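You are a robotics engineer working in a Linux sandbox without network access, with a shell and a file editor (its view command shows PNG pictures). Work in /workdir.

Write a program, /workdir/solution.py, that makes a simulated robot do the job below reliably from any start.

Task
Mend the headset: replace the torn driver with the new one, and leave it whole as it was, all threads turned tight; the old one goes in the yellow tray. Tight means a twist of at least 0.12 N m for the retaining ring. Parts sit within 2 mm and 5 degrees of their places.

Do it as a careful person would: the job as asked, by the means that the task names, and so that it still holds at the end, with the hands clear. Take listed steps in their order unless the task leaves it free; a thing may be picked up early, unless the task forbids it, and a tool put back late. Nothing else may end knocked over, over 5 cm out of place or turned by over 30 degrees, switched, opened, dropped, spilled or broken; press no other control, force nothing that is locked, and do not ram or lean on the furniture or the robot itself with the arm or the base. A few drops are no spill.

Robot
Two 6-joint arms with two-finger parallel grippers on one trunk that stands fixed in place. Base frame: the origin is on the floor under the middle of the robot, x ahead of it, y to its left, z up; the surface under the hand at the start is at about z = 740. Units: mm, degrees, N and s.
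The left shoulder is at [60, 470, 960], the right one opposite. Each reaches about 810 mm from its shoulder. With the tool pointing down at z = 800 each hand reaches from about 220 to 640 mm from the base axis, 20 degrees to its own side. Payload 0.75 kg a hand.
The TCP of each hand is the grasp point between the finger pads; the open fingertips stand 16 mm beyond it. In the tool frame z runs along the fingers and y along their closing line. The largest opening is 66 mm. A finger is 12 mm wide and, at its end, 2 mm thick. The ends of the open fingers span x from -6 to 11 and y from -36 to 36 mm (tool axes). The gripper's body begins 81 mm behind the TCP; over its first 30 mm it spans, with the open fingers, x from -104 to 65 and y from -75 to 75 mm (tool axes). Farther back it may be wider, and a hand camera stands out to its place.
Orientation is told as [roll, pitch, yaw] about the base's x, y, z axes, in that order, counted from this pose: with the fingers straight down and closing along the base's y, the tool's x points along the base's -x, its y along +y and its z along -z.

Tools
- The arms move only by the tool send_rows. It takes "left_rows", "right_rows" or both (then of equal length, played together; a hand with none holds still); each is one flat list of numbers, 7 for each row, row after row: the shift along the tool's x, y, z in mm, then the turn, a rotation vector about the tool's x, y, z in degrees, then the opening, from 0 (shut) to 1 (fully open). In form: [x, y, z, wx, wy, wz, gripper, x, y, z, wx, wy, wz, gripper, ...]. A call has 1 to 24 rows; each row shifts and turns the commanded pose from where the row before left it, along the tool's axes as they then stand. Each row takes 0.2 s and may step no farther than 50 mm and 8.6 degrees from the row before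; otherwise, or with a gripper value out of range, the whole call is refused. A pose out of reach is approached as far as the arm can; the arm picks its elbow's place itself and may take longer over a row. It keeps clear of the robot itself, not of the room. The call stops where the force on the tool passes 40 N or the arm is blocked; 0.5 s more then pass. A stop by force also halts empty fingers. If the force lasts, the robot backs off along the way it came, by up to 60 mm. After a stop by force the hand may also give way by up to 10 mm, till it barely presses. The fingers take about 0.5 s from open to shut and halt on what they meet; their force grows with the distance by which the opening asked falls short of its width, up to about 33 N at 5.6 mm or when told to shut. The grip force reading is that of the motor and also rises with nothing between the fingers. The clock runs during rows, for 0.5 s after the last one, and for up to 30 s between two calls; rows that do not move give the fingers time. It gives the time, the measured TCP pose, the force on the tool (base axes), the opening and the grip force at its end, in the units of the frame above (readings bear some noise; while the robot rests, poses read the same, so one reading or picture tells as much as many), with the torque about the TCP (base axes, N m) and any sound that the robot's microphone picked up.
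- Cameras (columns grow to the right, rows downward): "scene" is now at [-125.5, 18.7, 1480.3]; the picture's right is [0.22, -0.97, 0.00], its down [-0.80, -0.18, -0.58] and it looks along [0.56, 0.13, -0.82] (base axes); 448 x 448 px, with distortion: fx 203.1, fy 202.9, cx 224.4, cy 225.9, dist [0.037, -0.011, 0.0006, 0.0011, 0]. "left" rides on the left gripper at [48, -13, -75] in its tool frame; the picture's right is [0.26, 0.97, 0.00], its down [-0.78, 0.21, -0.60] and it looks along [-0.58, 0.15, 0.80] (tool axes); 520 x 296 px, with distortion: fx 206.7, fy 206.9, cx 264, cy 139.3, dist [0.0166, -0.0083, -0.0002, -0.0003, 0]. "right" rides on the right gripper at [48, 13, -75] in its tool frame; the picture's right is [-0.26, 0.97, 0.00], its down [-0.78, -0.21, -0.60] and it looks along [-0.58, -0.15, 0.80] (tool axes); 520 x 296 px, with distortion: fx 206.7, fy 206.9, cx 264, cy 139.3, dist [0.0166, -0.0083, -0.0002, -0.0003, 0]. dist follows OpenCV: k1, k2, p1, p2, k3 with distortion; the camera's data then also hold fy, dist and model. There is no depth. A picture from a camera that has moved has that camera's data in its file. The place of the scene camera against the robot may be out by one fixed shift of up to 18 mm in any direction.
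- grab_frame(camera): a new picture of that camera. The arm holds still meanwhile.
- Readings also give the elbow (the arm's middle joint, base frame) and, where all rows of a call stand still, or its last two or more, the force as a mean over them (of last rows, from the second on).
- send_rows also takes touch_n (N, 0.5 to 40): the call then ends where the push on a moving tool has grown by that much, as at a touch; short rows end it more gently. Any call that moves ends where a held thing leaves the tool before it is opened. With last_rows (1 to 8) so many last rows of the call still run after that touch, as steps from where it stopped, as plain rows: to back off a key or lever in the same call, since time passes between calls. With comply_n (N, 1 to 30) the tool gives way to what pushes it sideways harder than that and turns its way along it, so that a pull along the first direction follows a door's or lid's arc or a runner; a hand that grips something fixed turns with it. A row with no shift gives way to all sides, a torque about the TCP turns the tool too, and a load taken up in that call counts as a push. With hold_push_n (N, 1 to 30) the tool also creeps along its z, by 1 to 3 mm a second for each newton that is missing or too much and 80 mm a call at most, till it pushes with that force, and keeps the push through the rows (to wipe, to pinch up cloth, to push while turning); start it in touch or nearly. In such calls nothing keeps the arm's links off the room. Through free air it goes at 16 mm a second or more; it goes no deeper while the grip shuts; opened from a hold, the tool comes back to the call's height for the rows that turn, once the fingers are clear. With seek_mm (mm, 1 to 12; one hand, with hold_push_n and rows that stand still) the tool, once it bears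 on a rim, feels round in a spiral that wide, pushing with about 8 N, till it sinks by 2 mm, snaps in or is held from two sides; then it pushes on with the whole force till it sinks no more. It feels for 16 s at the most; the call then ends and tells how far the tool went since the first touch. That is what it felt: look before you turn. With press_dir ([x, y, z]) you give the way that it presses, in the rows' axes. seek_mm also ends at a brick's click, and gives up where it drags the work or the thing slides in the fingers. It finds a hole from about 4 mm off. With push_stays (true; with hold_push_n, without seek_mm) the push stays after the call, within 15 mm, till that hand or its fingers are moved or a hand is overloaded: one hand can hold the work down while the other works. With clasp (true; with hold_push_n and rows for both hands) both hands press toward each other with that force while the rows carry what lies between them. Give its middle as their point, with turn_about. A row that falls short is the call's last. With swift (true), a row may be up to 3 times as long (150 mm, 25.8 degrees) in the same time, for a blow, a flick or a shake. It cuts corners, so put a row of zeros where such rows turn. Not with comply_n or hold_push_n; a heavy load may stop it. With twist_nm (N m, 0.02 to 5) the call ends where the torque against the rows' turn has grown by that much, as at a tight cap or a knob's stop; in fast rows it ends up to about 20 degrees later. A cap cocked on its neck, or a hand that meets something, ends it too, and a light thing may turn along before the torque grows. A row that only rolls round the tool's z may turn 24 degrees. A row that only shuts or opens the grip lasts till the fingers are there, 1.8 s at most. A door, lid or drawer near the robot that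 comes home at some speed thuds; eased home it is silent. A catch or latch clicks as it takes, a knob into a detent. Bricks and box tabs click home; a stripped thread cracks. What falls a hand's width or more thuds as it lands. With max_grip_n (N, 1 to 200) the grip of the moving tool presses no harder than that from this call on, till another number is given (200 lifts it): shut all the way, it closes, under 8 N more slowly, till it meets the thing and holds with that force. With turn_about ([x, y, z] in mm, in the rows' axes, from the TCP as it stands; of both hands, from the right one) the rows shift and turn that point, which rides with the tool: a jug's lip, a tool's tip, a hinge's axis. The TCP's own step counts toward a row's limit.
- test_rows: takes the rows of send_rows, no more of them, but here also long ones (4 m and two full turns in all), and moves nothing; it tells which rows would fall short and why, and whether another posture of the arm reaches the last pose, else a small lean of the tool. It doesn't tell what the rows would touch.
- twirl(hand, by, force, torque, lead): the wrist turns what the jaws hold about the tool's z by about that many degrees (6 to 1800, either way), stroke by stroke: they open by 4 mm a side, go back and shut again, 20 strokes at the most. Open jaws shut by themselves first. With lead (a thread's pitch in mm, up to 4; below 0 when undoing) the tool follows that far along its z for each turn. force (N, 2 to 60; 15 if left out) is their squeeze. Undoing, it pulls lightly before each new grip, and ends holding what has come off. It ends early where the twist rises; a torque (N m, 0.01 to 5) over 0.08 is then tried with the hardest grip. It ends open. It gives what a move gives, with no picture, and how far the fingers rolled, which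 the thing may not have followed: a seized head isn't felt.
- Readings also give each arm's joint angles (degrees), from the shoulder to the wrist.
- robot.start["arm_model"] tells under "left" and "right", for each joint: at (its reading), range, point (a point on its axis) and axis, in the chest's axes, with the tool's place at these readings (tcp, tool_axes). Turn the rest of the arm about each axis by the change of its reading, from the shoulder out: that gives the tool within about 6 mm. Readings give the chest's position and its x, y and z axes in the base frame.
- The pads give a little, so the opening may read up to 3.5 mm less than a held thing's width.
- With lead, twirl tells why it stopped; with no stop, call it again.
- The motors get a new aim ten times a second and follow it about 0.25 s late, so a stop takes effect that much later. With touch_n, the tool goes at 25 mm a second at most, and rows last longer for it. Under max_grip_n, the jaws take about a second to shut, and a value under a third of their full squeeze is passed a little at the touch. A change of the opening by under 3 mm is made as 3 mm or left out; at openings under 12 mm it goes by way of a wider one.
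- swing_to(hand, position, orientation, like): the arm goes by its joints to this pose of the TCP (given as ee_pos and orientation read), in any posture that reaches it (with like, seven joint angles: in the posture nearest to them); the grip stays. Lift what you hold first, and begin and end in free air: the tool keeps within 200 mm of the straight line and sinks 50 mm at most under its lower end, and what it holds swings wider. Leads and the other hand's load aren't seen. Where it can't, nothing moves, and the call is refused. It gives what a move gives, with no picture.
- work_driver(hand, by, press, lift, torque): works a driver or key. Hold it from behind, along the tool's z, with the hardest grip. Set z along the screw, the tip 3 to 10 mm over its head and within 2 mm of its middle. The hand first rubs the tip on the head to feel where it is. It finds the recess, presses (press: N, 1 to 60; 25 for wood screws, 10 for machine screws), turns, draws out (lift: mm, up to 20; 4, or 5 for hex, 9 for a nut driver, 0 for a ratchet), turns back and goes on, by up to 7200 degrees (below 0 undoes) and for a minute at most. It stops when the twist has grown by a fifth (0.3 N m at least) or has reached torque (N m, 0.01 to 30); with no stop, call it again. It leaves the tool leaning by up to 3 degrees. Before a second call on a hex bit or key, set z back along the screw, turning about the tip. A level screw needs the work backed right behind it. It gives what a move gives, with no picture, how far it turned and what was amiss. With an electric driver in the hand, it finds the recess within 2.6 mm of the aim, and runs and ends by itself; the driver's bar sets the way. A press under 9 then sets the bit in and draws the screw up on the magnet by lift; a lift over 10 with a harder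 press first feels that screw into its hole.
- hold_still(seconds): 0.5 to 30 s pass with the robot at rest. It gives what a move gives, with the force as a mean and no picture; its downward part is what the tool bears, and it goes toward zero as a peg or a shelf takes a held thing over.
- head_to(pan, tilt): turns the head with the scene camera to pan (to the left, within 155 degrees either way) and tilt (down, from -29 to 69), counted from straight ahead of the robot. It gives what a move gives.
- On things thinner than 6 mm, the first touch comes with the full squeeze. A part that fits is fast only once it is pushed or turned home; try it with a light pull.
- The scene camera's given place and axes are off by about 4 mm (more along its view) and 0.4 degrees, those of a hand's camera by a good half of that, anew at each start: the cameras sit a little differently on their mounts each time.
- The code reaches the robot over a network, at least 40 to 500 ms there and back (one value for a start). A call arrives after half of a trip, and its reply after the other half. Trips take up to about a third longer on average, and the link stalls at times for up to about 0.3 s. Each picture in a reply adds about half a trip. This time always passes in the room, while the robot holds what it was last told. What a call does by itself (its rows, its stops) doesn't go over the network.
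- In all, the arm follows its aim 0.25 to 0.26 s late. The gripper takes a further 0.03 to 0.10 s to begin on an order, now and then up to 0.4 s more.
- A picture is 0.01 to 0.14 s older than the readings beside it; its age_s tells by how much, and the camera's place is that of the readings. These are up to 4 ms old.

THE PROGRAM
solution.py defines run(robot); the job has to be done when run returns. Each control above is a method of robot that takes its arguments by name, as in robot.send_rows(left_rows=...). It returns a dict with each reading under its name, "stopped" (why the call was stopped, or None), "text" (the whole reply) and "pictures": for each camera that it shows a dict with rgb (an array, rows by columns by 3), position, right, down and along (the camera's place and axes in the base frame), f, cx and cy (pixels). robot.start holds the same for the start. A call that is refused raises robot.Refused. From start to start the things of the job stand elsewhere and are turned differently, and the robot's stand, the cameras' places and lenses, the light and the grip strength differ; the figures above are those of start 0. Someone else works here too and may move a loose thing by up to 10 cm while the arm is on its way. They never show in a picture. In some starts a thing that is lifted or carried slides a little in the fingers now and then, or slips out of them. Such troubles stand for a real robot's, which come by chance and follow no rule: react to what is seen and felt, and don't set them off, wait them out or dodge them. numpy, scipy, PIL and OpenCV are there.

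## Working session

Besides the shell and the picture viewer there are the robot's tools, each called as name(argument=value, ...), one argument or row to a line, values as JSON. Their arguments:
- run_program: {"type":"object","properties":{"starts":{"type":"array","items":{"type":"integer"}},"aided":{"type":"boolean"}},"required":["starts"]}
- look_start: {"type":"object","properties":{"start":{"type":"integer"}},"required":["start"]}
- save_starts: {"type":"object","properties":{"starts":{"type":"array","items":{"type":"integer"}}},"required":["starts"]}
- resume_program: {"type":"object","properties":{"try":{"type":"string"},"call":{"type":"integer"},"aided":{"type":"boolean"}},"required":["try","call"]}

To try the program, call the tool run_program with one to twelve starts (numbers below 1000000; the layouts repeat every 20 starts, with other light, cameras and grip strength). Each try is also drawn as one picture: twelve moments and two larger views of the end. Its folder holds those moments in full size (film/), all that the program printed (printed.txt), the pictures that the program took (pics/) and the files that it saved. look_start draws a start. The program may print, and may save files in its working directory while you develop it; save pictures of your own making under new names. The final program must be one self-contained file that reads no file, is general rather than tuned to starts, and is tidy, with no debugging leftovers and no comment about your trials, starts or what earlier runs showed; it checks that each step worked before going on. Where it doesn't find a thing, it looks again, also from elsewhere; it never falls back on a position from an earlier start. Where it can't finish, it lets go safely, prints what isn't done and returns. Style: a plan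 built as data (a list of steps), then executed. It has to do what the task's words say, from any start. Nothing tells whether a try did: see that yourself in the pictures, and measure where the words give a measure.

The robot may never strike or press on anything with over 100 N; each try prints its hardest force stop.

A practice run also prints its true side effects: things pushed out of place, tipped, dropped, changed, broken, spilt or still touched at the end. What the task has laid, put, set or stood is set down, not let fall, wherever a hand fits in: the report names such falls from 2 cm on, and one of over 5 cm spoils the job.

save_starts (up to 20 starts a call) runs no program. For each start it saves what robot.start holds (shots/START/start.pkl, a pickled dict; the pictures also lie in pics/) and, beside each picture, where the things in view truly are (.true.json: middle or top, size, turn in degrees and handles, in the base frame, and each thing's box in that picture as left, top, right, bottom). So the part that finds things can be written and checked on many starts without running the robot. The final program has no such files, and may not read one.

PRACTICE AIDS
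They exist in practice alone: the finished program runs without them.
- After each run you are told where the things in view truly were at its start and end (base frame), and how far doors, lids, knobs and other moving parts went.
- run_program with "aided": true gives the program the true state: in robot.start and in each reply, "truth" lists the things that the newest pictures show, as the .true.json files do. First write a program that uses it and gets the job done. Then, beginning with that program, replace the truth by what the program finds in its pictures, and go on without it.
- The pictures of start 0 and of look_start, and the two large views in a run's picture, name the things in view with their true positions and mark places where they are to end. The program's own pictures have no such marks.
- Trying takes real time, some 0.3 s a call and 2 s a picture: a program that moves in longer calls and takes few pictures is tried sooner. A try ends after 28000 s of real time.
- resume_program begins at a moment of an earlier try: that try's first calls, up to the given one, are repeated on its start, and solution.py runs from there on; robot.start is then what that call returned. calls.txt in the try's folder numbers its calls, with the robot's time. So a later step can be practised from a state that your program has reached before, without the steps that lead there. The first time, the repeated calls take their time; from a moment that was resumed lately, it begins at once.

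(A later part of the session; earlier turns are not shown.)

```bash
cd /workdir && cat src/a_head.py && cat src/c_hand.py
```

```text
"""Mend the headset: swap the torn driver for the new one and close the cup up again.

Each arm first calibrates itself on the headset with its own camera. From then on every
thing is measured from close by before it is gripped, measured again in the fingers, and
looked at once more after it has been let go. Units: mm, degrees, N.
"""
import contextlib
import itertools

import cv2
import numpy as np
from scipy import ndimage
from scipy.optimize import least_squares
from scipy.spatial.transform import Rotation

UP = np.array([0.0, 0.0, 1.0])
DOWN_POSE = np.diag([-1.0, 1.0, -1.0])
FULL_GAP = 66.0
TIP = 16.0
TIP_X = 3.0

TABLE = 740.0
CUP_SPACING = 124.0
TRAY_FLOOR = TABLE + 4.0
CUP_FACE = TABLE + 24.9
DRIVER_TOP = TABLE + 35.6
RING_TOP = TABLE + 38.3
PAD_TOP = TABLE + 50.0
CLEAR_HEIGHT = TABLE + 90.0


class Trouble(Exception):
    """A step did not have the effect that it should have."""


class OutOfReach(Trouble):
    """An arm cannot get to a pose."""


# ---------------------------------------------------------------- geometry

def vec(*values):
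    return np.array(values, float)


def unit(v):
    return v / np.linalg.norm(v, axis=-1, keepdims=True)


def flat(v):
    return vec(v[0], v[1], 0)


def at_height(v, z):
    return vec(v[0], v[1], z)


def apart(a, b):
    """Distance between two points as seen from above."""
    return float(np.hypot(a[0] - b[0], a[1] - b[1]))


def turn(rotation_vector):
    return Rotation.from_rotvec(rotation_vector, degrees=True).as_matrix()


def turn_vector(matrix):
    return Rotation.from_matrix(matrix).as_rotvec(degrees=True)


def heading(v):
    return float(np.degrees(np.arctan2(v[1], v[0])))


def bearing(degrees):
    return vec(np.cos(np.radians(degrees)), np.sin(np.radians(degrees)), 0)


def steps(shift, stride, rotation, angle):
    """How many equal steps a shift and a turn take."""
    return int(np.ceil(max(np.linalg.norm(shift) / stride, np.linalg.norm(rotation) / angle, 1)))


def nearest_rotation(matrix):
    u, _, vt = np.linalg.svd(matrix)
    return u @ vt


def tool_axes(yaw=0.0, lean=0.0, towards=0.0):
    """Fingers down, turned by yaw, with the wrist leaning over towards a heading."""
    return turn(lean * bearing(towards + 90)) @ turn(yaw * UP) @ DOWN_POSE


# ---------------------------------------------------------------- arms

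class Chain:
    """The kinematics of one arm."""

    def __init__(self, start, name):
        model = start["arm_model"][name]
        self.joints = [k for k, (low, high) in enumerate(model["range"]) if low < high]
        self.zero, self.points, axes, self.limits = (
            np.array(model[key], float)[self.joints] for key in ("at", "point", "axis", "range"))
        self.axes = unit(axes)
        self.tcp = np.array(model["tcp"], float)
        self.tool = nearest_rotation(np.array(model["tool_axes"]).T)
        self.chest = np.array(start["chest position"], float)
        self.shoulder = self.chest + self.points[1]

    def forward(self, q):
        """The TCP, the tool's axes and their change with each joint."""
        rotation, shift, axes, points = np.eye(3), self.chest, [], []
        for axis, point, step in zip(self.axes, self.points, turn(self.axes * (q - self.zero)[:, None])):
            axes.append(rotation @ axis)
            points.append(rotation @ point + shift)
            shift = shift + rotation @ (point - step @ point)
            rotation = rotation @ step
        tcp = rotation @ self.tcp + shift
        jacobian = np.vstack([np.radians(np.cross(axes, tcp - points)).T, np.array(axes).T])
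        return tcp, rotation @ self.tool, jacobian

    def inverse(self, tcp, axes, q):
        """The joint angles nearest to q for this pose, and how far they fall short of it."""
        q = np.array(q, float)
        for _ in range(40):
            p, r, jacobian = self.forward(q)
            error = np.r_[tcp - p, turn_vector(axes @ r.T)]
            if abs(error).max() < 2e-3:
                break
            step = np.linalg.solve(jacobian.T @ jacobian + 1e-4 * np.eye(6), jacobian.T @ error)
            q = np.clip(q + step * min(1.0, 20 / abs(step).max()), *self.limits.T)
        return q, abs(error).max()


class Hand:
    """One arm with its camera. Poses are true ones: the readings, corrected by calibration."""

    STIFFNESS = vec(1.3, 3.6, 3.4, 0.75, 1.45, 0.17)
    CALIBRATION_SPREAD = np.r_[1.5, 1, 1, 3, 3, 3, [2] * 3, [0.25] * 3, [3] * 3]

    def __init__(self, robot, name):
        self.robot, self.name = robot, name
        self.chain = Chain(robot.start, name)
        self.side = np.sign(self.chain.shoulder[1])
        self.calibration, self.calibrated = np.zeros(15), False
        self.bias = np.zeros(6)
        self.other, self.part, self.sounds = None, None, ""
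        self.read(robot.start)
        self.aim = self.resting_aim()[0], DOWN_POSE
        self.opening = min(1.0, self.gap / FULL_GAP)
        first = View(robot.start["pictures"][name])
        tcp, axes = self.reading
        self.mount = axes.T @ (first.place - tcp), axes.T @ first.axes
        self.gain = first.white_balance()

    # -- state

    def read(self, reply):
        name = self.name
        axes = Rotation.from_euler("xyz", reply[name + "_orientation"], degrees=True).as_matrix()
        self.reading = np.array(reply[name + "_ee_pos"], float), axes @ DOWN_POSE
        angles = np.array(reply[name + "_joint angles"], float)[self.chain.joints]
        self.q = self.chain.inverse(*self.reading, angles)[0]
        self.gap = reply[name + "_finger_gap"]
        self.force = np.array(reply[name + "_wrist_force"], float)
        self.twist = -np.dot(reply[name + "_torque"], self.reading[1][:, 2])
        self.tcp, self.axes = self.pose(self.q, self.calibration)

    def hear(self, reply):
        """Takes a reply's readings for both arms. After a stop, each aims at where it is."""
        for hand in self, self.other:
            hand.read(reply)
            if reply["stopped"]:
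                hand.aim = hand.resting_aim()
        self.sounds += str(reply.get("heard") or "")
        return reply

    def pose(self, q, calibration):
        tcp, axes, _ = self.chain.forward(q + calibration[:6])
        return tcp + calibration[12:], axes

    def camera_in_tool(self, calibration):
        return self.mount[0] + calibration[6:9], turn(calibration[9:12]) @ self.mount[1]

    def camera(self, q, calibration):
        tcp, axes = self.pose(q, calibration)
        place, camera_axes = self.camera_in_tool(calibration)
        return tcp + axes @ place, axes @ camera_axes

    def joints_for(self, tcp, axes, near=None):
        offsets = self.calibration[:6]
        near = self.q if near is None else near
        q, short = self.chain.inverse(tcp - self.calibration[12:], axes, near + offsets)
        return q - offsets, short

    def leaned(self, tcp, axes, elbow=18):
        """These axes, leaning towards the shoulder as far as it takes to keep the elbow bent."""
        towards = heading(self.chain.shoulder - tcp)
        for least, lean in itertools.product((elbow, 18), range(0, 41, 2)):
            leaning = turn(lean * bearing(towards + 90)) @ axes
            q, short = self.joints_for(tcp, leaning)
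            if short < 0.1 and q[2] > least:
                return leaning
        raise OutOfReach(f"the {self.name} arm cannot reach {np.round(tcp)}")

    def held_top(self):
        return self.tcp + self.axes @ self.part.in_tool[0]

    def lag(self):
        return self.chain.inverse(*self.aim, self.q)[0] - self.q

    def softness(self, q):
        """How far each joint trails its aim through the arm's weight, and through friction."""
        lever = self.chain.forward(q)[2][2]
        return (self.bias + vec(0, 0.173 * lever[1] - 0.061 * lever[2], 0.1 * lever[2], 0, 0, 0),
                vec(0.27, 0.3 + 0.056 * abs(lever[1]), 0.45, 0.17, 0.1, 0.35))

    def resting_aim(self):
        """The commanded pose that just keeps the arm where it is."""
        return self.chain.forward(self.q + 0.85 * self.softness(self.q)[0])[:2]

    # -- seeing

    def look(self):
        """A picture from the hand's camera, taken once the arm has come to rest."""
        for _ in range(4):
            before = self.tcp
            self.hear(self.robot.hold_still(seconds=0.6))
            if np.linalg.norm(self.tcp - before) < 1.2:
                break
        picture = self.robot.grab_frame(camera=self.name)["pictures"][self.name]
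        view = View(picture, self.gain)
        view.q, view.gap = self.q, self.gap
        return self.place_view(view)

    def place_view(self, view):
        """Gives a view its calibrated camera and masks the fingers in it."""
        view.place, view.axes = self.camera(view.q, self.calibration)
        tcp, axes = self.pose(view.q, self.calibration)
        view.hidden = np.zeros_like(view.hidden)
        for side in (-1, 1):
            for corners in finger_corners(view.gap, side, 62), finger_root(view.gap, side):
                view.hide(tcp + corners @ axes.T)
        return view

    def calibrate(self, views, fingers, headset):
        """Fits joint offsets, camera mount and base to sightings of the headset and fingers.

        Returns the headset's place and yaw, which are fitted along with them, and the misfit.
        """
        def whitener(sighting, slack):
            covariance = np.linalg.inv(sighting.information + 1e-4 * np.eye(6)) + np.diag(slack) ** 2
            return np.linalg.cholesky(np.linalg.inv(covariance)).T

        def miss(sighting, seen_from, camera, centre, axes):
            carry = seen_from[1] @ camera[1].T
            return np.r_[seen_from[0] + carry @ (centre - camera[0]) - sighting.centre,
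                         turn_vector(carry @ axes @ sighting.axes.T)]

        view_weights = [whitener(s, [0.3] * 3 + [0.12] * 3) for s, _ in views]
        finger_weights = [whitener(s, [0.2] * 3 + [0.1] * 3) for s, _ in fingers]
        spread = np.r_[self.CALIBRATION_SPREAD, 40, 40, 8]

        def residuals(x):
            pose = at_height(headset + x[15:], RING_TOP), turn((headset[2] + x[17]) * UP)
            out = [w @ miss(s, seen_from, self.camera(s.view.q, x[:15]), *pose)
                   for w, (s, seen_from) in zip(view_weights, views)]
            out += [w @ miss(s, seen_from, self.camera_in_tool(x[:15]), np.zeros(3), np.eye(3))
                    for w, (s, seen_from) in zip(finger_weights, fingers)]
            return np.concatenate(out + [x / spread])

        fit = least_squares(residuals, np.r_[self.calibration, 0, 0, 0], loss="soft_l1", f_scale=2)
        self.calibration = fit.x[:15]
        self.tcp, self.axes = self.pose(self.q, self.calibration)
        return headset + fit.x[15:], abs(fit.fun[:6 * len(views)]).max()

    def sight_fingers(self, view):
        """The open fingers as seen in the tool's axes, with the camera that saw them."""
        view.place, view.axes = seen_from = self.camera_in_tool(self.calibration)
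        view.hidden = np.zeros_like(view.hidden)
        sighting = Sighting(view, open_fingers_shape, np.zeros(3)).sweep(7, 0.5)
        sighting.refine([3] * 3 + [0.3] * 3)
        self.place_view(view)
        return sighting, seen_from

    # -- moving

    def send(self, rows, **options):
        """Plays rows. A stop is trouble unless it was asked for, and so is a lost part."""
        for first in range(0, len(rows), 24):
            batch = np.array(rows[first:first + 24], float)
            tcp, axes = self.aim
            for row in batch:
                tcp, axes = tcp + axes @ row[:3], axes @ turn(row[3:6])
            reply = self.robot.send_rows(**{self.name + "_rows": batch.ravel().tolist()}, **options)
            self.aim, self.opening = (tcp, axes), batch[-1, 6]
            stopped = self.hear(reply)["stopped"] or ""
            if self.part and ("left the tool" in stopped or not self.part.fills(self.gap)):
                self.lose_part()
            if stopped and ("force" in stopped or not {"twist_nm", "touch_n"} & set(options)):
                raise Trouble(stopped)
            if stopped:
                break
        return reply

    def lose_part(self):
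        part = self.part
        part.top, self.part = at_height(self.held_top(), TABLE + part.height), None
        raise Trouble(f"the {part.name} slipped out of the fingers")

    def aim_at(self, postures, stride=48, opening=None, pause=0, **options):
        """Takes the commanded pose through those of these joint angles, then waits some rows."""
        opening = self.opening if opening is None else opening
        rows, (place, turned) = [], self.aim
        for q in postures:
            tcp, axes, _ = self.chain.forward(q)
            shift, rotation = tcp - place, turn_vector(turned.T @ axes)
            count = steps(shift, stride, rotation, 8.4)
            rows += [np.r_[(turned @ turn(rotation * k / count)).T @ shift / count,
                           rotation / count, opening] for k in range(count)]
            place, turned = tcp, axes
        return self.send(rows + [np.r_[np.zeros(6), opening]] * pause, **options)

    def move(self, tcp, axes=None, stride=35, **options):
        """Goes straight to a pose, leading each joint by its sag and its friction."""
        axes = self.axes if axes is None else axes
        shift, rotation = tcp - self.tcp, turn_vector(self.axes.T @ axes)
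        count = steps(shift, stride, rotation, 7)
        q, postures = self.q, []
        drag = self.lag() - self.softness(q)[0]
        for share in np.arange(1, count + 1) / count:
            ahead, short = self.joints_for(self.tcp + share * shift, self.axes @ turn(share * rotation), q)
            sag, friction = self.softness(ahead)
            moving = abs(ahead - q) > 0.05
            drag = np.where(moving, friction * np.sign(ahead - q), np.clip(drag, -friction, friction))
            q = np.where(moving, ahead, q)
            postures.append(q + sag + drag)
        if short > 1:
            raise OutOfReach(f"the {self.name} arm cannot reach {np.round(tcp)}")
        return self.aim_at(postures, **options)

    def travel(self, tcp, axes, opening=None):
        """Goes up to a clear height and on to a pose in free air.

        A wide miss there means that the commanded pose has been lost track of.
        """
        goal = self.leaned(tcp, axes, 30)
        if self.tcp[2] < CLEAR_HEIGHT - 4:
            above = at_height(self.tcp, CLEAR_HEIGHT)
            self.move(above, self.leaned(above, self.axes), 12)
        self.move(tcp, goal, opening=opening)
        if np.linalg.norm(self.tcp - tcp) > 8:
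            lead = self.q + self.lag() - self.joints_for(tcp, goal)[0]
            self.aim = self.chain.forward(self.q + lead)[:2]
            self.move(tcp, goal)

    def settle(self, tcp, axes, within=0.5, height=1.2, tries=10):
        """Creeps up to a pose, waking as few joints as will do. Returns the miss sideways."""
        weight = within / vec(within, within, height, 0.5, 0.5, 1.5)
        for _ in range(tries):
            error = np.r_[tcp - self.tcp, turn_vector(axes @ self.axes.T)]
            if (np.hypot(*error[:2]) < within and abs(error[2]) < height
                    and np.hypot(*error[3:5]) < max(0.6, within) and abs(error[5]) < 2):
                break
            if self.force @ unit(error[:3] + 1e-9) < -16:
                break
            way = self.joints_for(tcp, axes)[0] - self.q
            if np.linalg.norm(error[:3]) < 8:
                way = self.fewest_joints(error * weight, weight)
            before, lag, sign = self.q, self.lag(), np.sign(way)
            sag, friction = self.softness(self.q)
            onward = lag + np.where(abs(way) < 0.6, 0.85 * way, way - 0.1 * sign)
            lead = np.where((lag - sag) * sign > 0.9 * friction, onward, way + sag + friction * sign)
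            self.aim_at([self.q + np.where(sign == 0, lag, lead)], 20, pause=2)
            surplus = np.clip(self.lag() - sag - friction * sign, -0.5, 0.5)
            moved = (self.q - before) * sign > 0.07
            self.bias = np.clip(self.bias + 0.25 * surplus * moved, -0.6, 0.6)
        return apart(tcp, self.tcp)

    def fewest_joints(self, error, weight):
        jacobian = self.chain.forward(self.q + self.calibration[:6])[2] * weight[:, None]
        unrest = vec(0.1, 0.15, 0.2, 0.04, 0.06, 0.01)
        options = []
        for used in map(np.array, itertools.product((True, False), repeat=6)):
            if used.any():
                way = np.zeros(6)
                way[used] = np.linalg.lstsq(jacobian[:, used], error, rcond=None)[0]
                cost = ((jacobian @ way - error) ** 2).sum() + unrest[used].sum() + 0.1 * way @ way
                options.append((cost, way))
        return min(options, key=lambda option: option[0])[1]

    def push(self, tcp, axes, newtons, stride=3):
        """Bends the soft joints so that the fingertips, held at this pose, press downwards."""
        q, force = self.joints_for(tcp, axes)[0], -newtons * UP
        jacobian = self.chain.forward(q)[2]
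        moment = np.cross(axes @ vec(TIP_X, 0, TIP), force)
        torque = (np.degrees(jacobian[:3]).T @ force + jacobian[3:].T @ moment) / 1000
        bend = torque / self.STIFFNESS
        sag, friction = self.softness(q)
        drag = friction * np.clip((q + bend - self.q) / 0.3, -1, 1)
        self.aim_at([q + bend + sag + 0.9 * drag], stride, pause=2)

    def roll(self, degrees, rise=0.0, step=10, **options):
        """Turns about the fingers, anticlockwise as seen from above."""
        count = max(1, int(np.ceil(abs(degrees) / step)))
        return self.send([vec(0, 0, -rise / count, 0, 0, -degrees / count, self.opening)] * count, **options)

    def set_gap(self, gap, squeeze=200):
        self.send([np.r_[np.zeros(6), np.clip(gap / FULL_GAP, 0, 1)]], max_grip_n=squeeze)
```

```bash
cd /workdir && cat src/d_job.py
```

```text
# ---------------------------------------------------------------- the parts

class Part:
    """A round part: its looks and size, how the fingers take it, and where it is."""

    def __init__(self, name, shapes, pattern, radius, height, seat, depth, width,
                 squash=0.0, squeeze=200, aside=0.0, ahead=TIP_X):
        self.name, self.shapes, self.pattern = name, shapes, pattern
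        self.radius, self.height, self.seat = radius, height, seat
        self.depth, self.width, self.squash, self.squeeze = depth, width, squash, squeeze
        self.aside, self.ahead = aside, ahead
        self.in_cup = True
        self.top, self.normal = None, UP
        self.spot = None
        self.in_tool = None

    def fills(self, gap):
        return self.width - self.squash - 4 < gap < self.width + 4

    def hull(self, top):
        return np.array([top + self.radius * bearing(angle) - down * UP
                         for angle in range(0, 360, 15) for down in (0, min(self.height, 13))])

    def sight(self, view, top, axes=np.eye(3), reach=0, spread=3):
        """The part as seen near this pose, or None."""
        fits = []
        for shape in self.shapes:
            start = Sighting(view, shape, top, axes).sweep(reach).centre
            fits += [Sighting(view, shape, start, axes).refine([spread] * 3 + [3, 3, 0.1], windows)
                     for windows in ((4, 3, 2, 2), (8, 5, 3, 2, 2))]
        return max((fit for fit in fits if fit.sure(28) and abs(fit.centre[2] - top[2]) < 12),
                   key=lambda fit: fit.matched * fit.share ** 2, default=None)


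def upright(normal):
    """The least turn that brings this direction to point up."""
    axis = np.cross(normal, UP)
    return turn(np.degrees(axis * np.arctan2(np.linalg.norm(axis), normal[2])
                           / max(np.linalg.norm(axis), 1e-9)))


def way_round(start, goal, obstacle, clearance):
    """Waypoints from start to goal that keep clear of a round obstacle."""
    line = start + np.linspace(0, 1, 40)[:, None] * (goal - start)
    close = [heading(point - obstacle) for point in line if apart(point, obstacle) < clearance - 3]
    if not close:
        return [goal]
    arc = (close[-1] - close[0] + 180) % 360 - 180
    angles = close[0] + np.linspace(0, arc, 2 + int(abs(arc) / 30))
    return [obstacle + clearance * bearing(angle) for angle in angles] + [goal]


# ---------------------------------------------------------------- the job

class Mender:
    """The worker hand takes the torn cup apart while the helper holds the headset down.

    The worker keeps track of its cup and the helper of the good one, each by its own camera.
    """

    HOLD_FORCE = 18.0
    TIGHT = 0.36
    STROKE = 100

    def __init__(self, robot):
        self.robot = robot
        self.worker, self.helper = Hand(robot, "left"), Hand(robot, "right")
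        self.worker.other, self.helper.other = self.helper, self.worker
        self.pad = Part("ear pad", [pad_shape, pad_on_cup_shape],
                        (("grey", 32, 46, 0.7), ("wood", 0, 20, 0.15), ("wood", 56, 64, 0.15)),
                        49, 26, PAD_TOP, depth=9.3, width=18.9, squash=8, squeeze=7, aside=39)
        self.ring = Part("retaining ring", [ring_shape],
                         (("red", 19, 25, 1), ("grey", 33, 45, -0.3)),
                         26, 13.5, RING_TOP, depth=8, width=51, ahead=0)
        self.torn = Part("torn driver", [torn_driver_shape, torn_driver_on_cup_shape],
                         (("grey", 0, 19, 1), ("grey", 30, 40, -0.7)),
                         20, 16, DRIVER_TOP, depth=7, width=38.5)
        self.new = Part("new driver", [new_driver_shape],
                        (("gold", 0, 13, 1), ("red", 19, 25, -1), ("gold", 26, 34, -1)),
                        20, 16, DRIVER_TOP, depth=7, width=38.5)
        self.new.in_cup = False
        self.cup, self.good_cup, self.way, self.tray = None, None, None, None
        self.holding, self.troubles = None, 0

    # -- where things are

    @property
    def yaw(self):
        return heading(self.way) % 180 - 90

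    def middle(self, hand):
        """The point between the cups, as this hand has last seen it."""
        half = CUP_SPACING / 2 * self.way
        return self.cup - half if hand is self.worker else self.good_cup + half

    def other_cup(self, hand):
        return self.middle(hand) - CUP_SPACING / 2 * self.way

    def set_headset(self, hand, middle, way):
        self.way = unit(flat(way))
        self.good_cup = flat(middle) - CUP_SPACING / 2 * self.way
        if hand is self.worker:
            self.cup = flat(middle) + CUP_SPACING / 2 * self.way

    def rest(self, hand):
        place = vec(280, 350 * hand.side, 930)
        if np.linalg.norm(hand.tcp - place) > 15:
            hand.travel(place, tool_axes(), opening=1)

    def scene_views(self):
        """Views from the head, with the free hands out of the way."""
        for hand in self.worker, self.helper:
            if not hand.part and not (self.holding and hand is self.helper):
                self.rest(hand)
        for pan, tilt in (0, 50), (25, 55), (-25, 55):
            self.worker.hear(self.robot.head_to(pan=pan, tilt=tilt))
            yield scene_view(self.robot.grab_frame(camera="scene"))

    def overview(self, hand, x, y, lean=0):
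        if self.holding:
            y = hand.side * max(hand.side * y, hand.side * self.cup[1] + 20)
        hand.travel(vec(np.clip(x, 240, 430), y, 955), tool_axes(0, lean), opening=1)
        return hand.look()

    def overviews(self, hand, place):
        """Wide views of the table around a place: first the hand's own, then the head's."""
        stands = [(110, 0, 0), (110, 0, 20), (20, 0, 0), (110, 130, 10)]
        first = self.troubles % len(stands)
        for back, aside, lean in stands[first:] + stands[:first]:
            try:
                view = self.overview(hand, place[0] - back, place[1] + aside * hand.side, lean)
            except OutOfReach:
                continue
            yield view
        yield from self.scene_views()

    def survey(self):
        """Finds the headset and both trays from the head, and gives each hand its role."""
        for view in itertools.chain([scene_view(self.robot.start)], self.scene_views()):
            low = Map(view, TABLE + 15)
            cups, spares, tray = Map(view, RING_TOP).cups(), low.tray("blue"), low.tray("gold")
            if cups and spares and tray:
                break
        else:
            raise Trouble("the headset and the two trays are not all in sight")
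        if (cups[1] - cups[0])[1] * self.worker.side < 0:
            self.worker, self.helper = self.helper, self.worker
        self.set_headset(self.worker, (cups[0] + cups[1]) / 2, cups[1] - cups[0])
        self.new.top, self.tray = at_height(spares[0], TABLE + 22), tray[0]
        self.rest(self.helper)

    def find_headset(self, hand):
        self.let_go()
        for view in self.overviews(hand, self.middle(hand)) if hand.calibrated else self.scene_views():
            cups = Map(view, RING_TOP).cups(None if self.pad.in_cup else self.way)
            if cups:
                return self.set_headset(hand, (cups[0] + cups[1]) / 2, cups[1] - cups[0])
        raise Trouble("the headset is not in sight")

    def calibrate(self, hand):
        """Looks at the headset from four sides and fits the arm's errors to what it sees."""
        near = 1 if hand is self.worker else -1
        headset, views, fingers = vec(*self.middle(hand)[:2], self.yaw), [], []
        hand.calibration = np.zeros(15)
        for back, across, z, yaw in (45, 35, 900, 0), (0, 62, 838, 0), (0, 62, 838, -65), (0, 62, 838, 70):
            over = at_height(headset, z) + near * across * self.way - vec(back, 0, 0)
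            hand.travel(over, tool_axes(yaw * hand.side), opening=1)
            view = hand.look()
            finger_sighting = hand.sight_fingers(view)
            if finger_sighting[0].sure(30):
                fingers.append(finger_sighting)
            sighting = Sighting(view, headset_shape, at_height(headset, RING_TOP), turn(headset[2] * UP))
            sighting.sweep(12 if views else 56, 2).refine([10] * 3 + [4] * 3, (10, 6, 4, 3, 2, 2))
            misfit = np.inf
            if sighting.sure(70):
                views.append((sighting, (view.place, view.axes)))
                headset, misfit = hand.calibrate(views, fingers, headset)
            if misfit > 10:
                self.find_headset(hand)
                raise Trouble("the headset is not where it was")
            self.set_headset(hand, headset, turn((headset[2] - self.yaw) * UP) @ self.way)
        hand.calibrated = True
        if hand is self.worker:
            self.rest(hand)

    def sight_cup(self, view, reach):
        """Measures the worker's cup in a view. Returns the middle of its face, or None."""
        if not self.pad.in_cup:
            sighting = Sighting(view, cup_face_shape, at_height(self.cup, CUP_FACE), turn(self.yaw * UP))
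            if sighting.sweep(reach, 1).refine([3, 3, 1.5, 0.4, 0.4, 4], (4, 3, 2, 2)).sure(35, 0.55):
                self.way = turn((heading(sighting.axes[:, 0]) - self.yaw) * UP) @ self.way
                self.cup = flat(sighting.centre)
                return sighting.centre
        if self.ring.in_cup:
            shape = closed_cup_shape if self.pad.in_cup else ring_in_pad_shape
            sighting = Sighting(view, shape, at_height(self.cup, RING_TOP))
            if sighting.sweep(reach, 1).refine([4, 4, 2, 0.5, 0.5, 0.1], (6, 4, 3, 2, 2)).sure(30, 0.55):
                self.cup = flat(sighting.centre)
                return sighting.centre - (RING_TOP - CUP_FACE) * UP
        return None

    def look_at_cup(self, yaw):
        """The worker's empty hand measures its cup from above. Returns the view and the face."""
        self.worker.travel(at_height(self.cup, CLEAR_HEIGHT), tool_axes(yaw), opening=1)
        view = self.worker.look()
        face = self.sight_cup(view, 12 if self.holding else 24)
        if face is None:
            self.find_headset(self.worker)
            raise Trouble("the cup is not where it was")
        return view, face

    def seated(self, part, yaw):
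        """How far a part in the cup is seen to be from its seat, sideways and in height."""
        view, face = self.look_at_cup(yaw)
        seat = face + (part.seat - CUP_FACE) * UP
        sighting = part.sight(view, seat, reach=6)
        if sighting is None:
            return np.inf, np.inf
        part.top, part.normal = sighting.centre, sighting.axes[:, 2]
        return apart(part.top, seat), part.top[2] - seat[2]

    def find(self, hand, part, yaw):
        """Measures a loose part from close above, searching for it if it is not there."""
        def measure(top, reach):
            hand.travel(at_height(top, CLEAR_HEIGHT), tool_axes(yaw), opening=1)
            view = hand.look()
            for z in top[2], TABLE + part.height, CUP_FACE + part.height:
                sighting = part.sight(view, at_height(top, z), reach=reach, spread=5)
                if sighting and apart(sighting.centre, self.other_cup(hand)) > 30:
                    return sighting

        def guesses():
            last, avoid = part.top, [(self.other_cup(hand), 55)]
            yield last
            for view in self.overviews(hand, last):
                table, tried = Map(view, TABLE + part.height), []
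                while len(tried) < 2 and (guess := table.best(part.pattern, last, avoid + tried)) is not None:
                    tried.append((guess, 35))
                    yield guess

        for guess in guesses():
            with contextlib.suppress(OutOfReach):
                sighting = measure(guess, 54)
                if sighting and apart(sighting.centre, guess) > 8:
                    sighting = measure(sighting.centre, 8)
                if sighting:
                    part.top, part.normal = sighting.centre, sighting.axes[:, 2]
                    return sighting.view
        raise Trouble(f"the {part.name} is not in sight")

    def free_spot(self, part, for_helper=False):
        """A bare piece of table near the cup, with room for the part and the fingers."""
        worker = self.worker
        for x, aside in ((250, -40), (340, 20)) if for_helper else ((270, 170), (270, 300)):
            table = Map(self.overview(worker, x, self.cup[1] + aside * worker.side), TABLE)
            room = table.room()
            for cup in self.cup, self.other_cup(worker):
                room = np.minimum(room, table.distance(cup) - 52)
            points = table.points[::2, ::2].reshape(-1, 3)
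            reach = [np.linalg.norm((points - hand.chain.shoulder)[:, :2], axis=1)
                     for hand in (worker, self.helper)[:1 + for_helper]]
            spare = table.at(room, points) - part.radius - (8 if for_helper else 20)
            if for_helper:
                for side in -1, 1:
                    spare = np.minimum(spare, table.at(room, points + side * vec(0, 32, 0)) - 20)
                cost = np.maximum(np.max(reach, 0), 540) - 4 * np.minimum(spare, 10)
            else:
                spare[(points - self.cup) @ self.way < 20] = -1
                cost = (table.at(table.distance(self.cup), points) - 8 * np.minimum(spare, 20)
                        + 2 * np.maximum(340 - reach[0], 0))
            usable = (spare > 0) & (reach[0] > 240) & (np.max(reach, 0) < 630) & (points[:, 0] < 475)
            if usable.any():
                return points[usable][cost[usable].argmin()]
        raise Trouble(f"there is no room to put down the {part.name}")

    # -- holding the headset

    def hold(self):
        """The helper presses the good cup's pad down with its shut fingertips."""
        helper = self.helper
        if self.holding and self.press_down():
            return
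        self.let_go()

        def leaning(swing):
            return tool_axes(self.yaw + swing, 43, heading(-self.way) + swing)

        def on_pad(ring_top, axes):
            return ring_top + 39 * self.way + (PAD_TOP - RING_TOP) * UP - axes @ vec(TIP_X, 0, TIP)

        def awkwardness(swing):
            tcp = on_pad(at_height(self.good_cup, RING_TOP), leaning(swing))
            q, short = helper.joints_for(tcp, leaning(swing))
            return 100 * short + max(0, 40 - q[4]) + max(0, 42 - q[2]) + 0.3 * abs(swing + 15 * helper.side)

        axes = leaning(min(range(-30, 31, 5), key=awkwardness))
        helper.travel(at_height(self.good_cup - 8 * self.way, CLEAR_HEIGHT + 12), axes, opening=1)
        sighting = Sighting(helper.look(), closed_cup_shape, at_height(self.good_cup, RING_TOP))
        if not sighting.sweep(30).refine([5, 5, 3, 1, 1, 0.1], (6, 4, 3, 2, 2)).sure():
            self.find_headset(helper)
            raise Trouble("the good cup is not where it was")
        self.good_cup = flat(sighting.centre)
        tcp = on_pad(sighting.centre, axes)
        helper.move(tcp + 22 * UP, axes, opening=0)
< truncated lines 305-339 >
...e(tcp + 22 * UP, axes, opening=min(1, (part.width + 15) / FULL_GAP))
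        hand.settle(tcp + 14 * UP, axes, 1.2, 2.5, 6)
        if not part.in_cup:
            sighting = part.sight(hand.look(), part.top, lie, 6)
            if sighting is None or apart(sighting.centre, part.top) > 4:
                raise Trouble(f"the {part.name} is not where it was")
        hand.move(tcp + 2 * UP, axes, 5)
        if hand.settle(tcp, axes, 0.8, 1, 8) > 3 or abs(hand.tcp[2] - tcp[2]) > 3:
            raise Trouble(f"the fingers do not get round the {part.name}")
        hand.set_gap(0, 200 if part.in_cup else part.squeeze)
        if not part.fills(hand.gap):
            raise Trouble(f"the fingers missed the {part.name}")
        centre = hand.axes.T @ (part.top - hand.tcp)
        centre[1] = part.aside * np.sign(centre[1])
        hand.part, part.in_tool = part, (centre, hand.axes.T @ lie)

    def take(self, part, yaw):
        """The worker grips a part, in the cup or wherever it lies."""
        if part.in_cup:
            part.top, part.normal = self.look_at_cup(yaw)[1] + (part.seat - CUP_FACE) * UP, UP
        else:
            self.find(self.worker, part, yaw)
        self.grip(self.worker, part, yaw)

    def sight_held(self, hand, view):
        """Measures how the part sits in the fingers. Returns whether it was made out."""
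        part = hand.part
        for reach in 0, 9:
            sighting = part.sight(view, hand.held_top(), hand.axes @ part.in_tool[1], reach)
            if sighting:
                part.in_tool = hand.axes.T @ (sighting.centre - hand.tcp), hand.axes.T @ sighting.axes
                return True
        return False

    def pose_for(self, hand, top, yaw):
        """The tool's pose that has the held part level with its top at this point."""
        centre, axes = hand.part.in_tool
        level = upright(tool_axes(yaw) @ axes[:, 2]) @ tool_axes(yaw)
        level = hand.leaned(top - level @ centre, level)
        return top - level @ centre, level

    def carry(self, hand, place, yaw):
        """Lifts the held part just clear of the cup and the trays and takes it to a place."""
        part = hand.part
        part.in_cup = False
        z = part.seat + 22
        rise = z - hand.held_top()[2]
        if rise > 2:
            hand.move(hand.tcp + min(rise, 12) * UP, stride=3)
            hand.move(hand.tcp + max(rise - 12, 0) * UP, stride=6)
        for point in way_round(hand.held_top(), place, self.other_cup(hand), part.radius + 65):
            hand.move(*self.pose_for(hand, at_height(point, z), yaw), stride=20)

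    def release(self, hand):
        part = hand.part
        part.top, part.normal, hand.part = hand.held_top(), UP, None
        hand.set_gap(part.width + 14)
        hand.move(hand.tcp + 20 * UP, stride=6)

    def set_down(self, hand, spot, yaw):
        """Lowers the held part until it stands on the spot, and lets it go."""
        part = hand.part
        top = spot + part.height * UP
        hand.move(*self.pose_for(hand, top + 10 * UP, yaw), stride=8)
        self.sight_held(hand, hand.look())
        tcp, axes = self.pose_for(hand, top, yaw)
        hand.settle(tcp + 5 * UP, axes, 2, 2.5, 3)
        hand.push(tcp, axes, 4, 2)
        if hand.tcp[2] > tcp[2] + 6:
            raise Trouble(f"something is in the way of the {part.name}")
        self.release(hand)

    def park(self, hand):
        """Puts the held part on its spot on the table."""
        yaw = heading(-hand.axes[:, 0])
        self.carry(hand, hand.part.spot, yaw)
        self.set_down(hand, hand.part.spot, yaw)

    def fetch(self, part, yaw, cup_yaw):
        """Brings a loose part to the cup."""
        self.look_at_cup(cup_yaw)
        self.take(part, yaw)
        self.carry(self.worker, self.cup, cup_yaw)

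    def line_up(self, yaw, gaps, within=0.6):
        """Brings the held part over the cup's middle by sight, nearer at each look."""
        worker, part = self.worker, self.worker.part
        face = at_height(self.cup, CUP_FACE)
        for gap in gaps + gaps[-1:] * 2:
            tcp, axes = self.pose_for(worker, face + (part.seat - CUP_FACE + gap) * UP, yaw)
            worker.settle(tcp, axes, within if gap == gaps[-1] else 1.2, 1.1)
            view = worker.look()
            if not self.sight_held(worker, view) and part is not self.pad:
                raise Trouble(f"the {part.name} cannot be made out in the fingers")
            if part is not self.pad:
                view.hide(part.hull(worker.held_top()), 2)
                face = self.sight_cup(view, 4)
                if face is None:
                    raise Trouble("the cup is not where it was")
            if gap == gaps[-1] and apart(worker.held_top(), face) < 1.5 * within:
                break
        return face

    def lower_into_cup(self, yaw, gaps, rest, play):
        """Lowers the held part until it rests that far over its seat, within that much play.

        Where it lands on the rim, it is slid towards the middle under a light push.
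        """
        worker, part = self.worker, self.worker.part
        for _ in range(4):
            top = self.line_up(yaw, gaps) + (part.seat - CUP_FACE + rest) * UP
            tcp, axes = self.pose_for(worker, top, yaw)
            worker.move(tcp + 2 * UP, axes, 2.5)
            for _ in range(5):
                worker.push(tcp, axes, 3, 1.5)
                miss = worker.held_top() - top
                if miss[2] < 1.8 and np.hypot(*miss[:2]) < play:
                    return
                if np.hypot(*miss[:2]) > 5:
                    break
                tcp = tcp - 0.7 * flat(miss)
            worker.move(at_height(worker.tcp, tcp[2] + gaps[-1] - rest), stride=3)
            gaps = gaps[-1:]
        raise Trouble(f"the {part.name} does not go in")

    # -- the retaining ring

    def grip_ring_anew(self, yaw, lift):
        worker = self.worker
        worker.part = None
        worker.set_gap(FULL_GAP)
        worker.roll(yaw - heading(-worker.axes[:, 0]), step=20)
        top = at_height(self.cup, RING_TOP + lift)
        axes = worker.leaned(top + 26 * UP, tool_axes(yaw))
        tcp = self.grip_pose(self.ring, top, axes)
        if worker.settle(tcp, axes, 0.9, 1.2, 8) > 3 or abs(worker.tcp[2] - tcp[2]) > 3:
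            raise Trouble("the fingers do not get round the retaining ring")
        worker.set_gap(0)
        if not self.ring.fills(worker.gap):
            raise Trouble("the fingers missed the retaining ring")
        worker.part = self.ring

    def loosen_ring(self):
        """Unscrews the ring until it lifts off, and keeps hold of it."""
        ring, worker = self.ring, self.worker
        yaw = min(0, self.STROKE * worker.side)
        self.take(ring, yaw)
        for stroke in range(16 if ring.in_cup else 0):
            if stroke:
                self.grip_ring_anew(yaw, min(stroke, 2))
            worker.roll(self.STROKE, 0.8)
            if stroke % 2 and stroke > 2:
                heights = vec(worker.tcp[2], self.helper.tcp[2])
                ring.in_tool = vec(0, 0, TIP - ring.depth), worker.axes.T
                worker.move(worker.tcp + 7 * UP, stride=2)
                rise = vec(worker.tcp[2], self.helper.tcp[2]) - heights
                if rise[0] > 4.5 and rise[1] < 1:
                    ring.in_cup = False
                    break
        if ring.in_cup:
            raise Trouble("the retaining ring does not come off")

    def tighten_ring(self, yaw):
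        """Turns the held ring, in ever smaller steps, until the twist has grown to tight.

        The twist of the first steps is that of the wrist's own friction and does not count.
        """
        worker, twists, extra = self.worker, [], 0.0
        for stroke in range(8):
            if stroke:
                self.hold()
                self.grip_ring_anew(yaw, 0.5)
            left = self.STROKE
            while left > 1.5:
                step = min(left, np.clip(18 - 75 * extra, 2, 18))
                left -= step
                stopped = worker.roll(-step, -0.008 * step, twist_nm=0.8)["stopped"]
                twists.append(worker.twist)
                extra = worker.twist - np.clip(np.median(twists[:5]), 0.1, 0.3)
                if stopped or extra > self.TIGHT:
                    return self.release(worker)
        raise Trouble("the retaining ring does not get tight")

    # -- the steps

    def pull_off_pad(self):
        pad, worker = self.pad, self.worker
        pad.spot = self.free_spot(pad)
        self.hold()
        self.take(pad, self.yaw)
        helper_height = self.helper.tcp[2]
        worker.move(worker.tcp + 11 * UP, stride=2)
        if self.helper.tcp[2] > helper_height + 2:
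            raise Trouble("the ear pad does not come off")
        self.park(worker)

    def unscrew_ring(self):
        self.ring.spot = self.free_spot(self.ring)
        self.hold()
        self.loosen_ring()
        self.park(self.worker)

    def take_out_torn_driver(self):
        self.let_go()
        self.torn.spot = self.free_spot(self.torn, for_helper=True)
        self.take(self.torn, 0)
        self.park(self.worker)
        self.rest(self.worker)

    def bin_torn_driver(self):
        helper, torn = self.helper, self.torn
        for view in self.overviews(helper, self.tray):
            tray = Map(view, TABLE + 22).tray("gold")
            if tray:
                break
        else:
            raise Trouble("the yellow tray is not in sight")
        self.tray = tray[0]
        yaw = helper.side * ((helper.side * (tray[1] - 90) + 70) % 180 - 70)
        self.find(helper, torn, 0)
        self.grip(helper, torn, 0)
        torn.spot = torn.top - torn.height * UP
        self.carry(helper, self.tray, yaw)
        view = helper.look()
        view.hide(torn.hull(helper.held_top()))
        if Map(view, TRAY_FLOOR).share_around("gold", self.tray, 42) < 0.85:
            raise Trouble("the yellow tray is not where it was")
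        self.set_down(helper, self.tray, yaw)
        view = self.find(helper, torn, yaw)
        if Map(view, TABLE + 10).share_around("gold", torn.top, 30) < 0.7:
            raise Trouble("the torn driver is not in the yellow tray")

    def seat_new_driver(self):
        new = self.new
        if not self.holding:
            self.rest(self.helper)
        new.spot = self.free_spot(new)
        self.hold()
        self.fetch(new, 80 * self.worker.side, 0)
        self.lower_into_cup(0, (11, 7.5), 0, 2.5)
        self.release(self.worker)
        aside, up = self.seated(new, 0)
        if aside > 1.8 or up > 2.5:
            raise Trouble("the new driver does not sit in its place")

    def screw_on_ring(self):
        ring = self.ring
        yaw = max(0, self.STROKE * self.worker.side)
        self.hold()
        if ring.in_cup:
            self.loosen_ring()
            self.carry(self.worker, self.cup, yaw)
        else:
            self.fetch(ring, yaw, yaw)
        self.lower_into_cup(yaw, (15, 11.5), 2.5, 2.5)
        ring.in_cup = True
        self.tighten_ring(yaw)
        aside, up = self.seated(ring, 0)
        if aside > 1.8 or up > 1.8:
            raise Trouble("the retaining ring does not sit in its place")

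    def press_on_pad(self):
        pad, worker = self.pad, self.worker
        self.hold()
        worker.sounds = ""
        self.fetch(pad, self.yaw, self.yaw)
        self.lower_into_cup(self.yaw, (17,), 1.5, 0.9)
        self.release(worker)
        if self.seated(pad, self.yaw)[0] > 2.2:
            raise Trouble("the ear pad lies beside its place")
        axes = tool_axes(self.yaw)
        axes = worker.leaned(at_height(self.cup, PAD_TOP + 20), axes)
        tcp = at_height(self.cup, PAD_TOP) - axes @ vec(TIP_X, 0, TIP)
        worker.move(tcp + 12 * UP, axes, 8)
        worker.settle(tcp + 6 * UP, axes, 1, 2)
        for newtons in 4, 10, 15, 19, 22, 25:
            worker.push(tcp, axes, newtons)
            if "snap" in worker.sounds or worker.force[2] > 32:
                break
        worker.move(tcp + 15 * UP, axes, 4)
        aside, up = self.seated(pad, self.yaw)
        if "snap" not in worker.sounds or aside > 2 or up > 2:
            raise Trouble("the ear pad has not snapped on")
        pad.in_cup = True

    def clear_hands(self):
        self.let_go()
        for hand in self.worker, self.helper:
            self.rest(hand)

    def recover(self):
        """Frees the hands after trouble. What they carry is set down first."""
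        self.troubles += 1
        for hand in self.worker, self.helper:
            if hand is self.helper and self.holding:
                continue
            with contextlib.suppress(Trouble, self.robot.Refused):
                if hand.part and not hand.part.in_cup:
                    self.park(hand)
            with contextlib.suppress(Trouble, self.robot.Refused):
                if hand.part and not hand.part.in_cup:
                    drop = hand.held_top()[2] - TABLE - hand.part.height
                    hand.move(hand.tcp - drop * UP, stride=3, touch_n=8)
            with contextlib.suppress(Trouble, self.robot.Refused):
                if hand.part:
                    self.release(hand)
                elif hand.tcp[2] < CLEAR_HEIGHT - 15:
                    hand.set_gap(max(hand.gap + 14, 30))
                    hand.move(hand.tcp + 20 * UP, stride=6)


def attempt(job, name, step, tries=5):
    for _ in range(tries):
        try:
            step()
            job.troubles = 0
            print("done:", name)
            return True
        except (Trouble, job.robot.Refused) as trouble:
            print(f"trouble ({name}): {trouble}")
            job.recover()
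    return False


def run(robot):
    job = Mender(robot)
    # Each step: what it is, what does it, and whether the later steps depend on it.
    plan = [
        ("find the headset and the trays", job.survey, True),
        ("calibrate the working arm", lambda: job.calibrate(job.worker), True),
        ("calibrate the helping arm", lambda: job.calibrate(job.helper), True),
        ("pull off the ear pad", job.pull_off_pad, True),
        ("unscrew the retaining ring", job.unscrew_ring, True),
        ("take out the torn driver", job.take_out_torn_driver, True),
        ("put the torn driver in the yellow tray", job.bin_torn_driver, False),
        ("seat the new driver", job.seat_new_driver, True),
        ("screw the retaining ring tight", job.screw_on_ring, True),
        ("press the ear pad on", job.press_on_pad, True),
    ]
    undone = []
    for number, (name, step, needed) in enumerate(plan):
        if not attempt(job, name, step):
            undone += [entry[0] for entry in plan[number:]] if needed else [name]
            if needed:
                break
    if not attempt(job, "take the hands away", job.clear_hands):
        undone.append("take the hands away")
    print("not done: " + "; ".join(undone) if undone else "the headset is mended")
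```

```bash
cd /workdir && sed -n 300,342p src/d_job.py; cat tq.py; cat res.py; cat mk.sh; cat tr.sh; ls src; cat src/*harness* 2>/dev/null | head -120
```

```text
            self.find_headset(helper)
            raise Trouble("the good cup is not where it was")
        self.good_cup = flat(sighting.centre)
        tcp = on_pad(sighting.centre, axes)
        helper.move(tcp + 22 * UP, axes, opening=0)
        helper.move(tcp + 9 * UP, axes, 8)
        helper.settle(tcp + 4 * UP, axes, 1, 2)
        self.holding = tcp + UP, axes
        helper.push(*self.holding, 3)
        if not self.press_down():
            self.let_go()
            raise Trouble("the helper missed the pad")

    def press_down(self):
        """Brings the helper's push to its full force. Returns whether it rests on the pad."""
        tcp, axes = self.holding
        self.helper.push(tcp, axes, self.HOLD_FORCE)
        miss = self.helper.tcp - tcp
        return -6 < miss[2] < 4 and np.hypot(*miss[:2]) < 7 and self.helper.force[2] > 10

    def let_go(self):
        if self.holding:
            tcp, axes = self.holding
            self.holding = None
            self.helper.move(tcp + 12 * UP, axes, 4)
            self.helper.move(tcp + 40 * UP - 30 * self.way, axes)
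            self.rest(self.helper)

    # -- taking and putting

    def grip_pose(self, part, top, axes):
        return top - part.depth * UP + part.aside * self.way - axes @ vec(part.ahead, 0, TIP)

    def grip(self, hand, part, yaw):
        """Closes the fingers on a part whose top has just been measured."""
        lie = upright(part.normal).T if part.normal[2] < np.cos(np.radians(8)) else np.eye(3)
        axes = lie @ tool_axes(yaw)
        axes = hand.leaned(self.grip_pose(part, part.top, axes) + 18 * UP, axes)
        tcp = self.grip_pose(part, part.top, axes)
        hand.move(tcp + 22 * UP, axes, opening=min(1, (part.width + 15) / FULL_GAP))
        hand.settle(tcp + 14 * UP, axes, 1.2, 2.5, 6)
        if not part.in_cup:
            sighting = part.sight(hand.look(), part.top, lie, 6)
import sys,re,glob
for f in sorted(glob.glob(f'runs/{sys.argv[1]}*/trace.txt')):
    out=[];tot=0;last=None
    for l in open(f):
        m=re.search(r'roll (-\d+) yaw (\S+) l p \[\s*(\S+)\s+(\S+)\s+(\S+)\s*\].*Tz (\S+)',l)
        if m: tot-=int(m[1]); out.append(f'{tot}:{int(round(float(m[6])*100))}'); z=m[5]
        if 'gap 0' in l and out and out[-1]!='|': out.append('|')
        m=re.search(r'seated retaining ring \((.*), np.float64\((.*)\)\)',l)
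        if m: out.append('up %.2f'%float(m[2])); tot=0
    print(f.split('/')[1],*out)
import sys,glob,pickle,numpy as np
for d in sorted(glob.glob(f'runs/{sys.argv[1]}*')):
    print(d.split('/')[1],[l.strip()[:110] for l in open(d+'/printed.txt') if ('done:' not in l or 'not done' in l) and not l.startswith('truly')])
#!/bin/bash
# mk.sh dev [extra] | final
cd /workdir
if [ "$1" = final ]; then cat src/*.py > solution.py; else cat src/*.py exp/rec.py $2 > solution.py; fi
python3 -m pyflakes solution.py 2>/dev/null; python3 -m py_compile solution.py
#!/bin/bash
# tr.sh RUN from to
awk -v a=$2 -v b=$3 '$1>=a && $1<=b' /workdir/runs/$1/trace.txt | sed -e 's/  */ /g' -e 's/\[ /[/g' | cut -c1-${4:-190}
a_head.py
b_sight.py
c_hand.py
d_job.py
```

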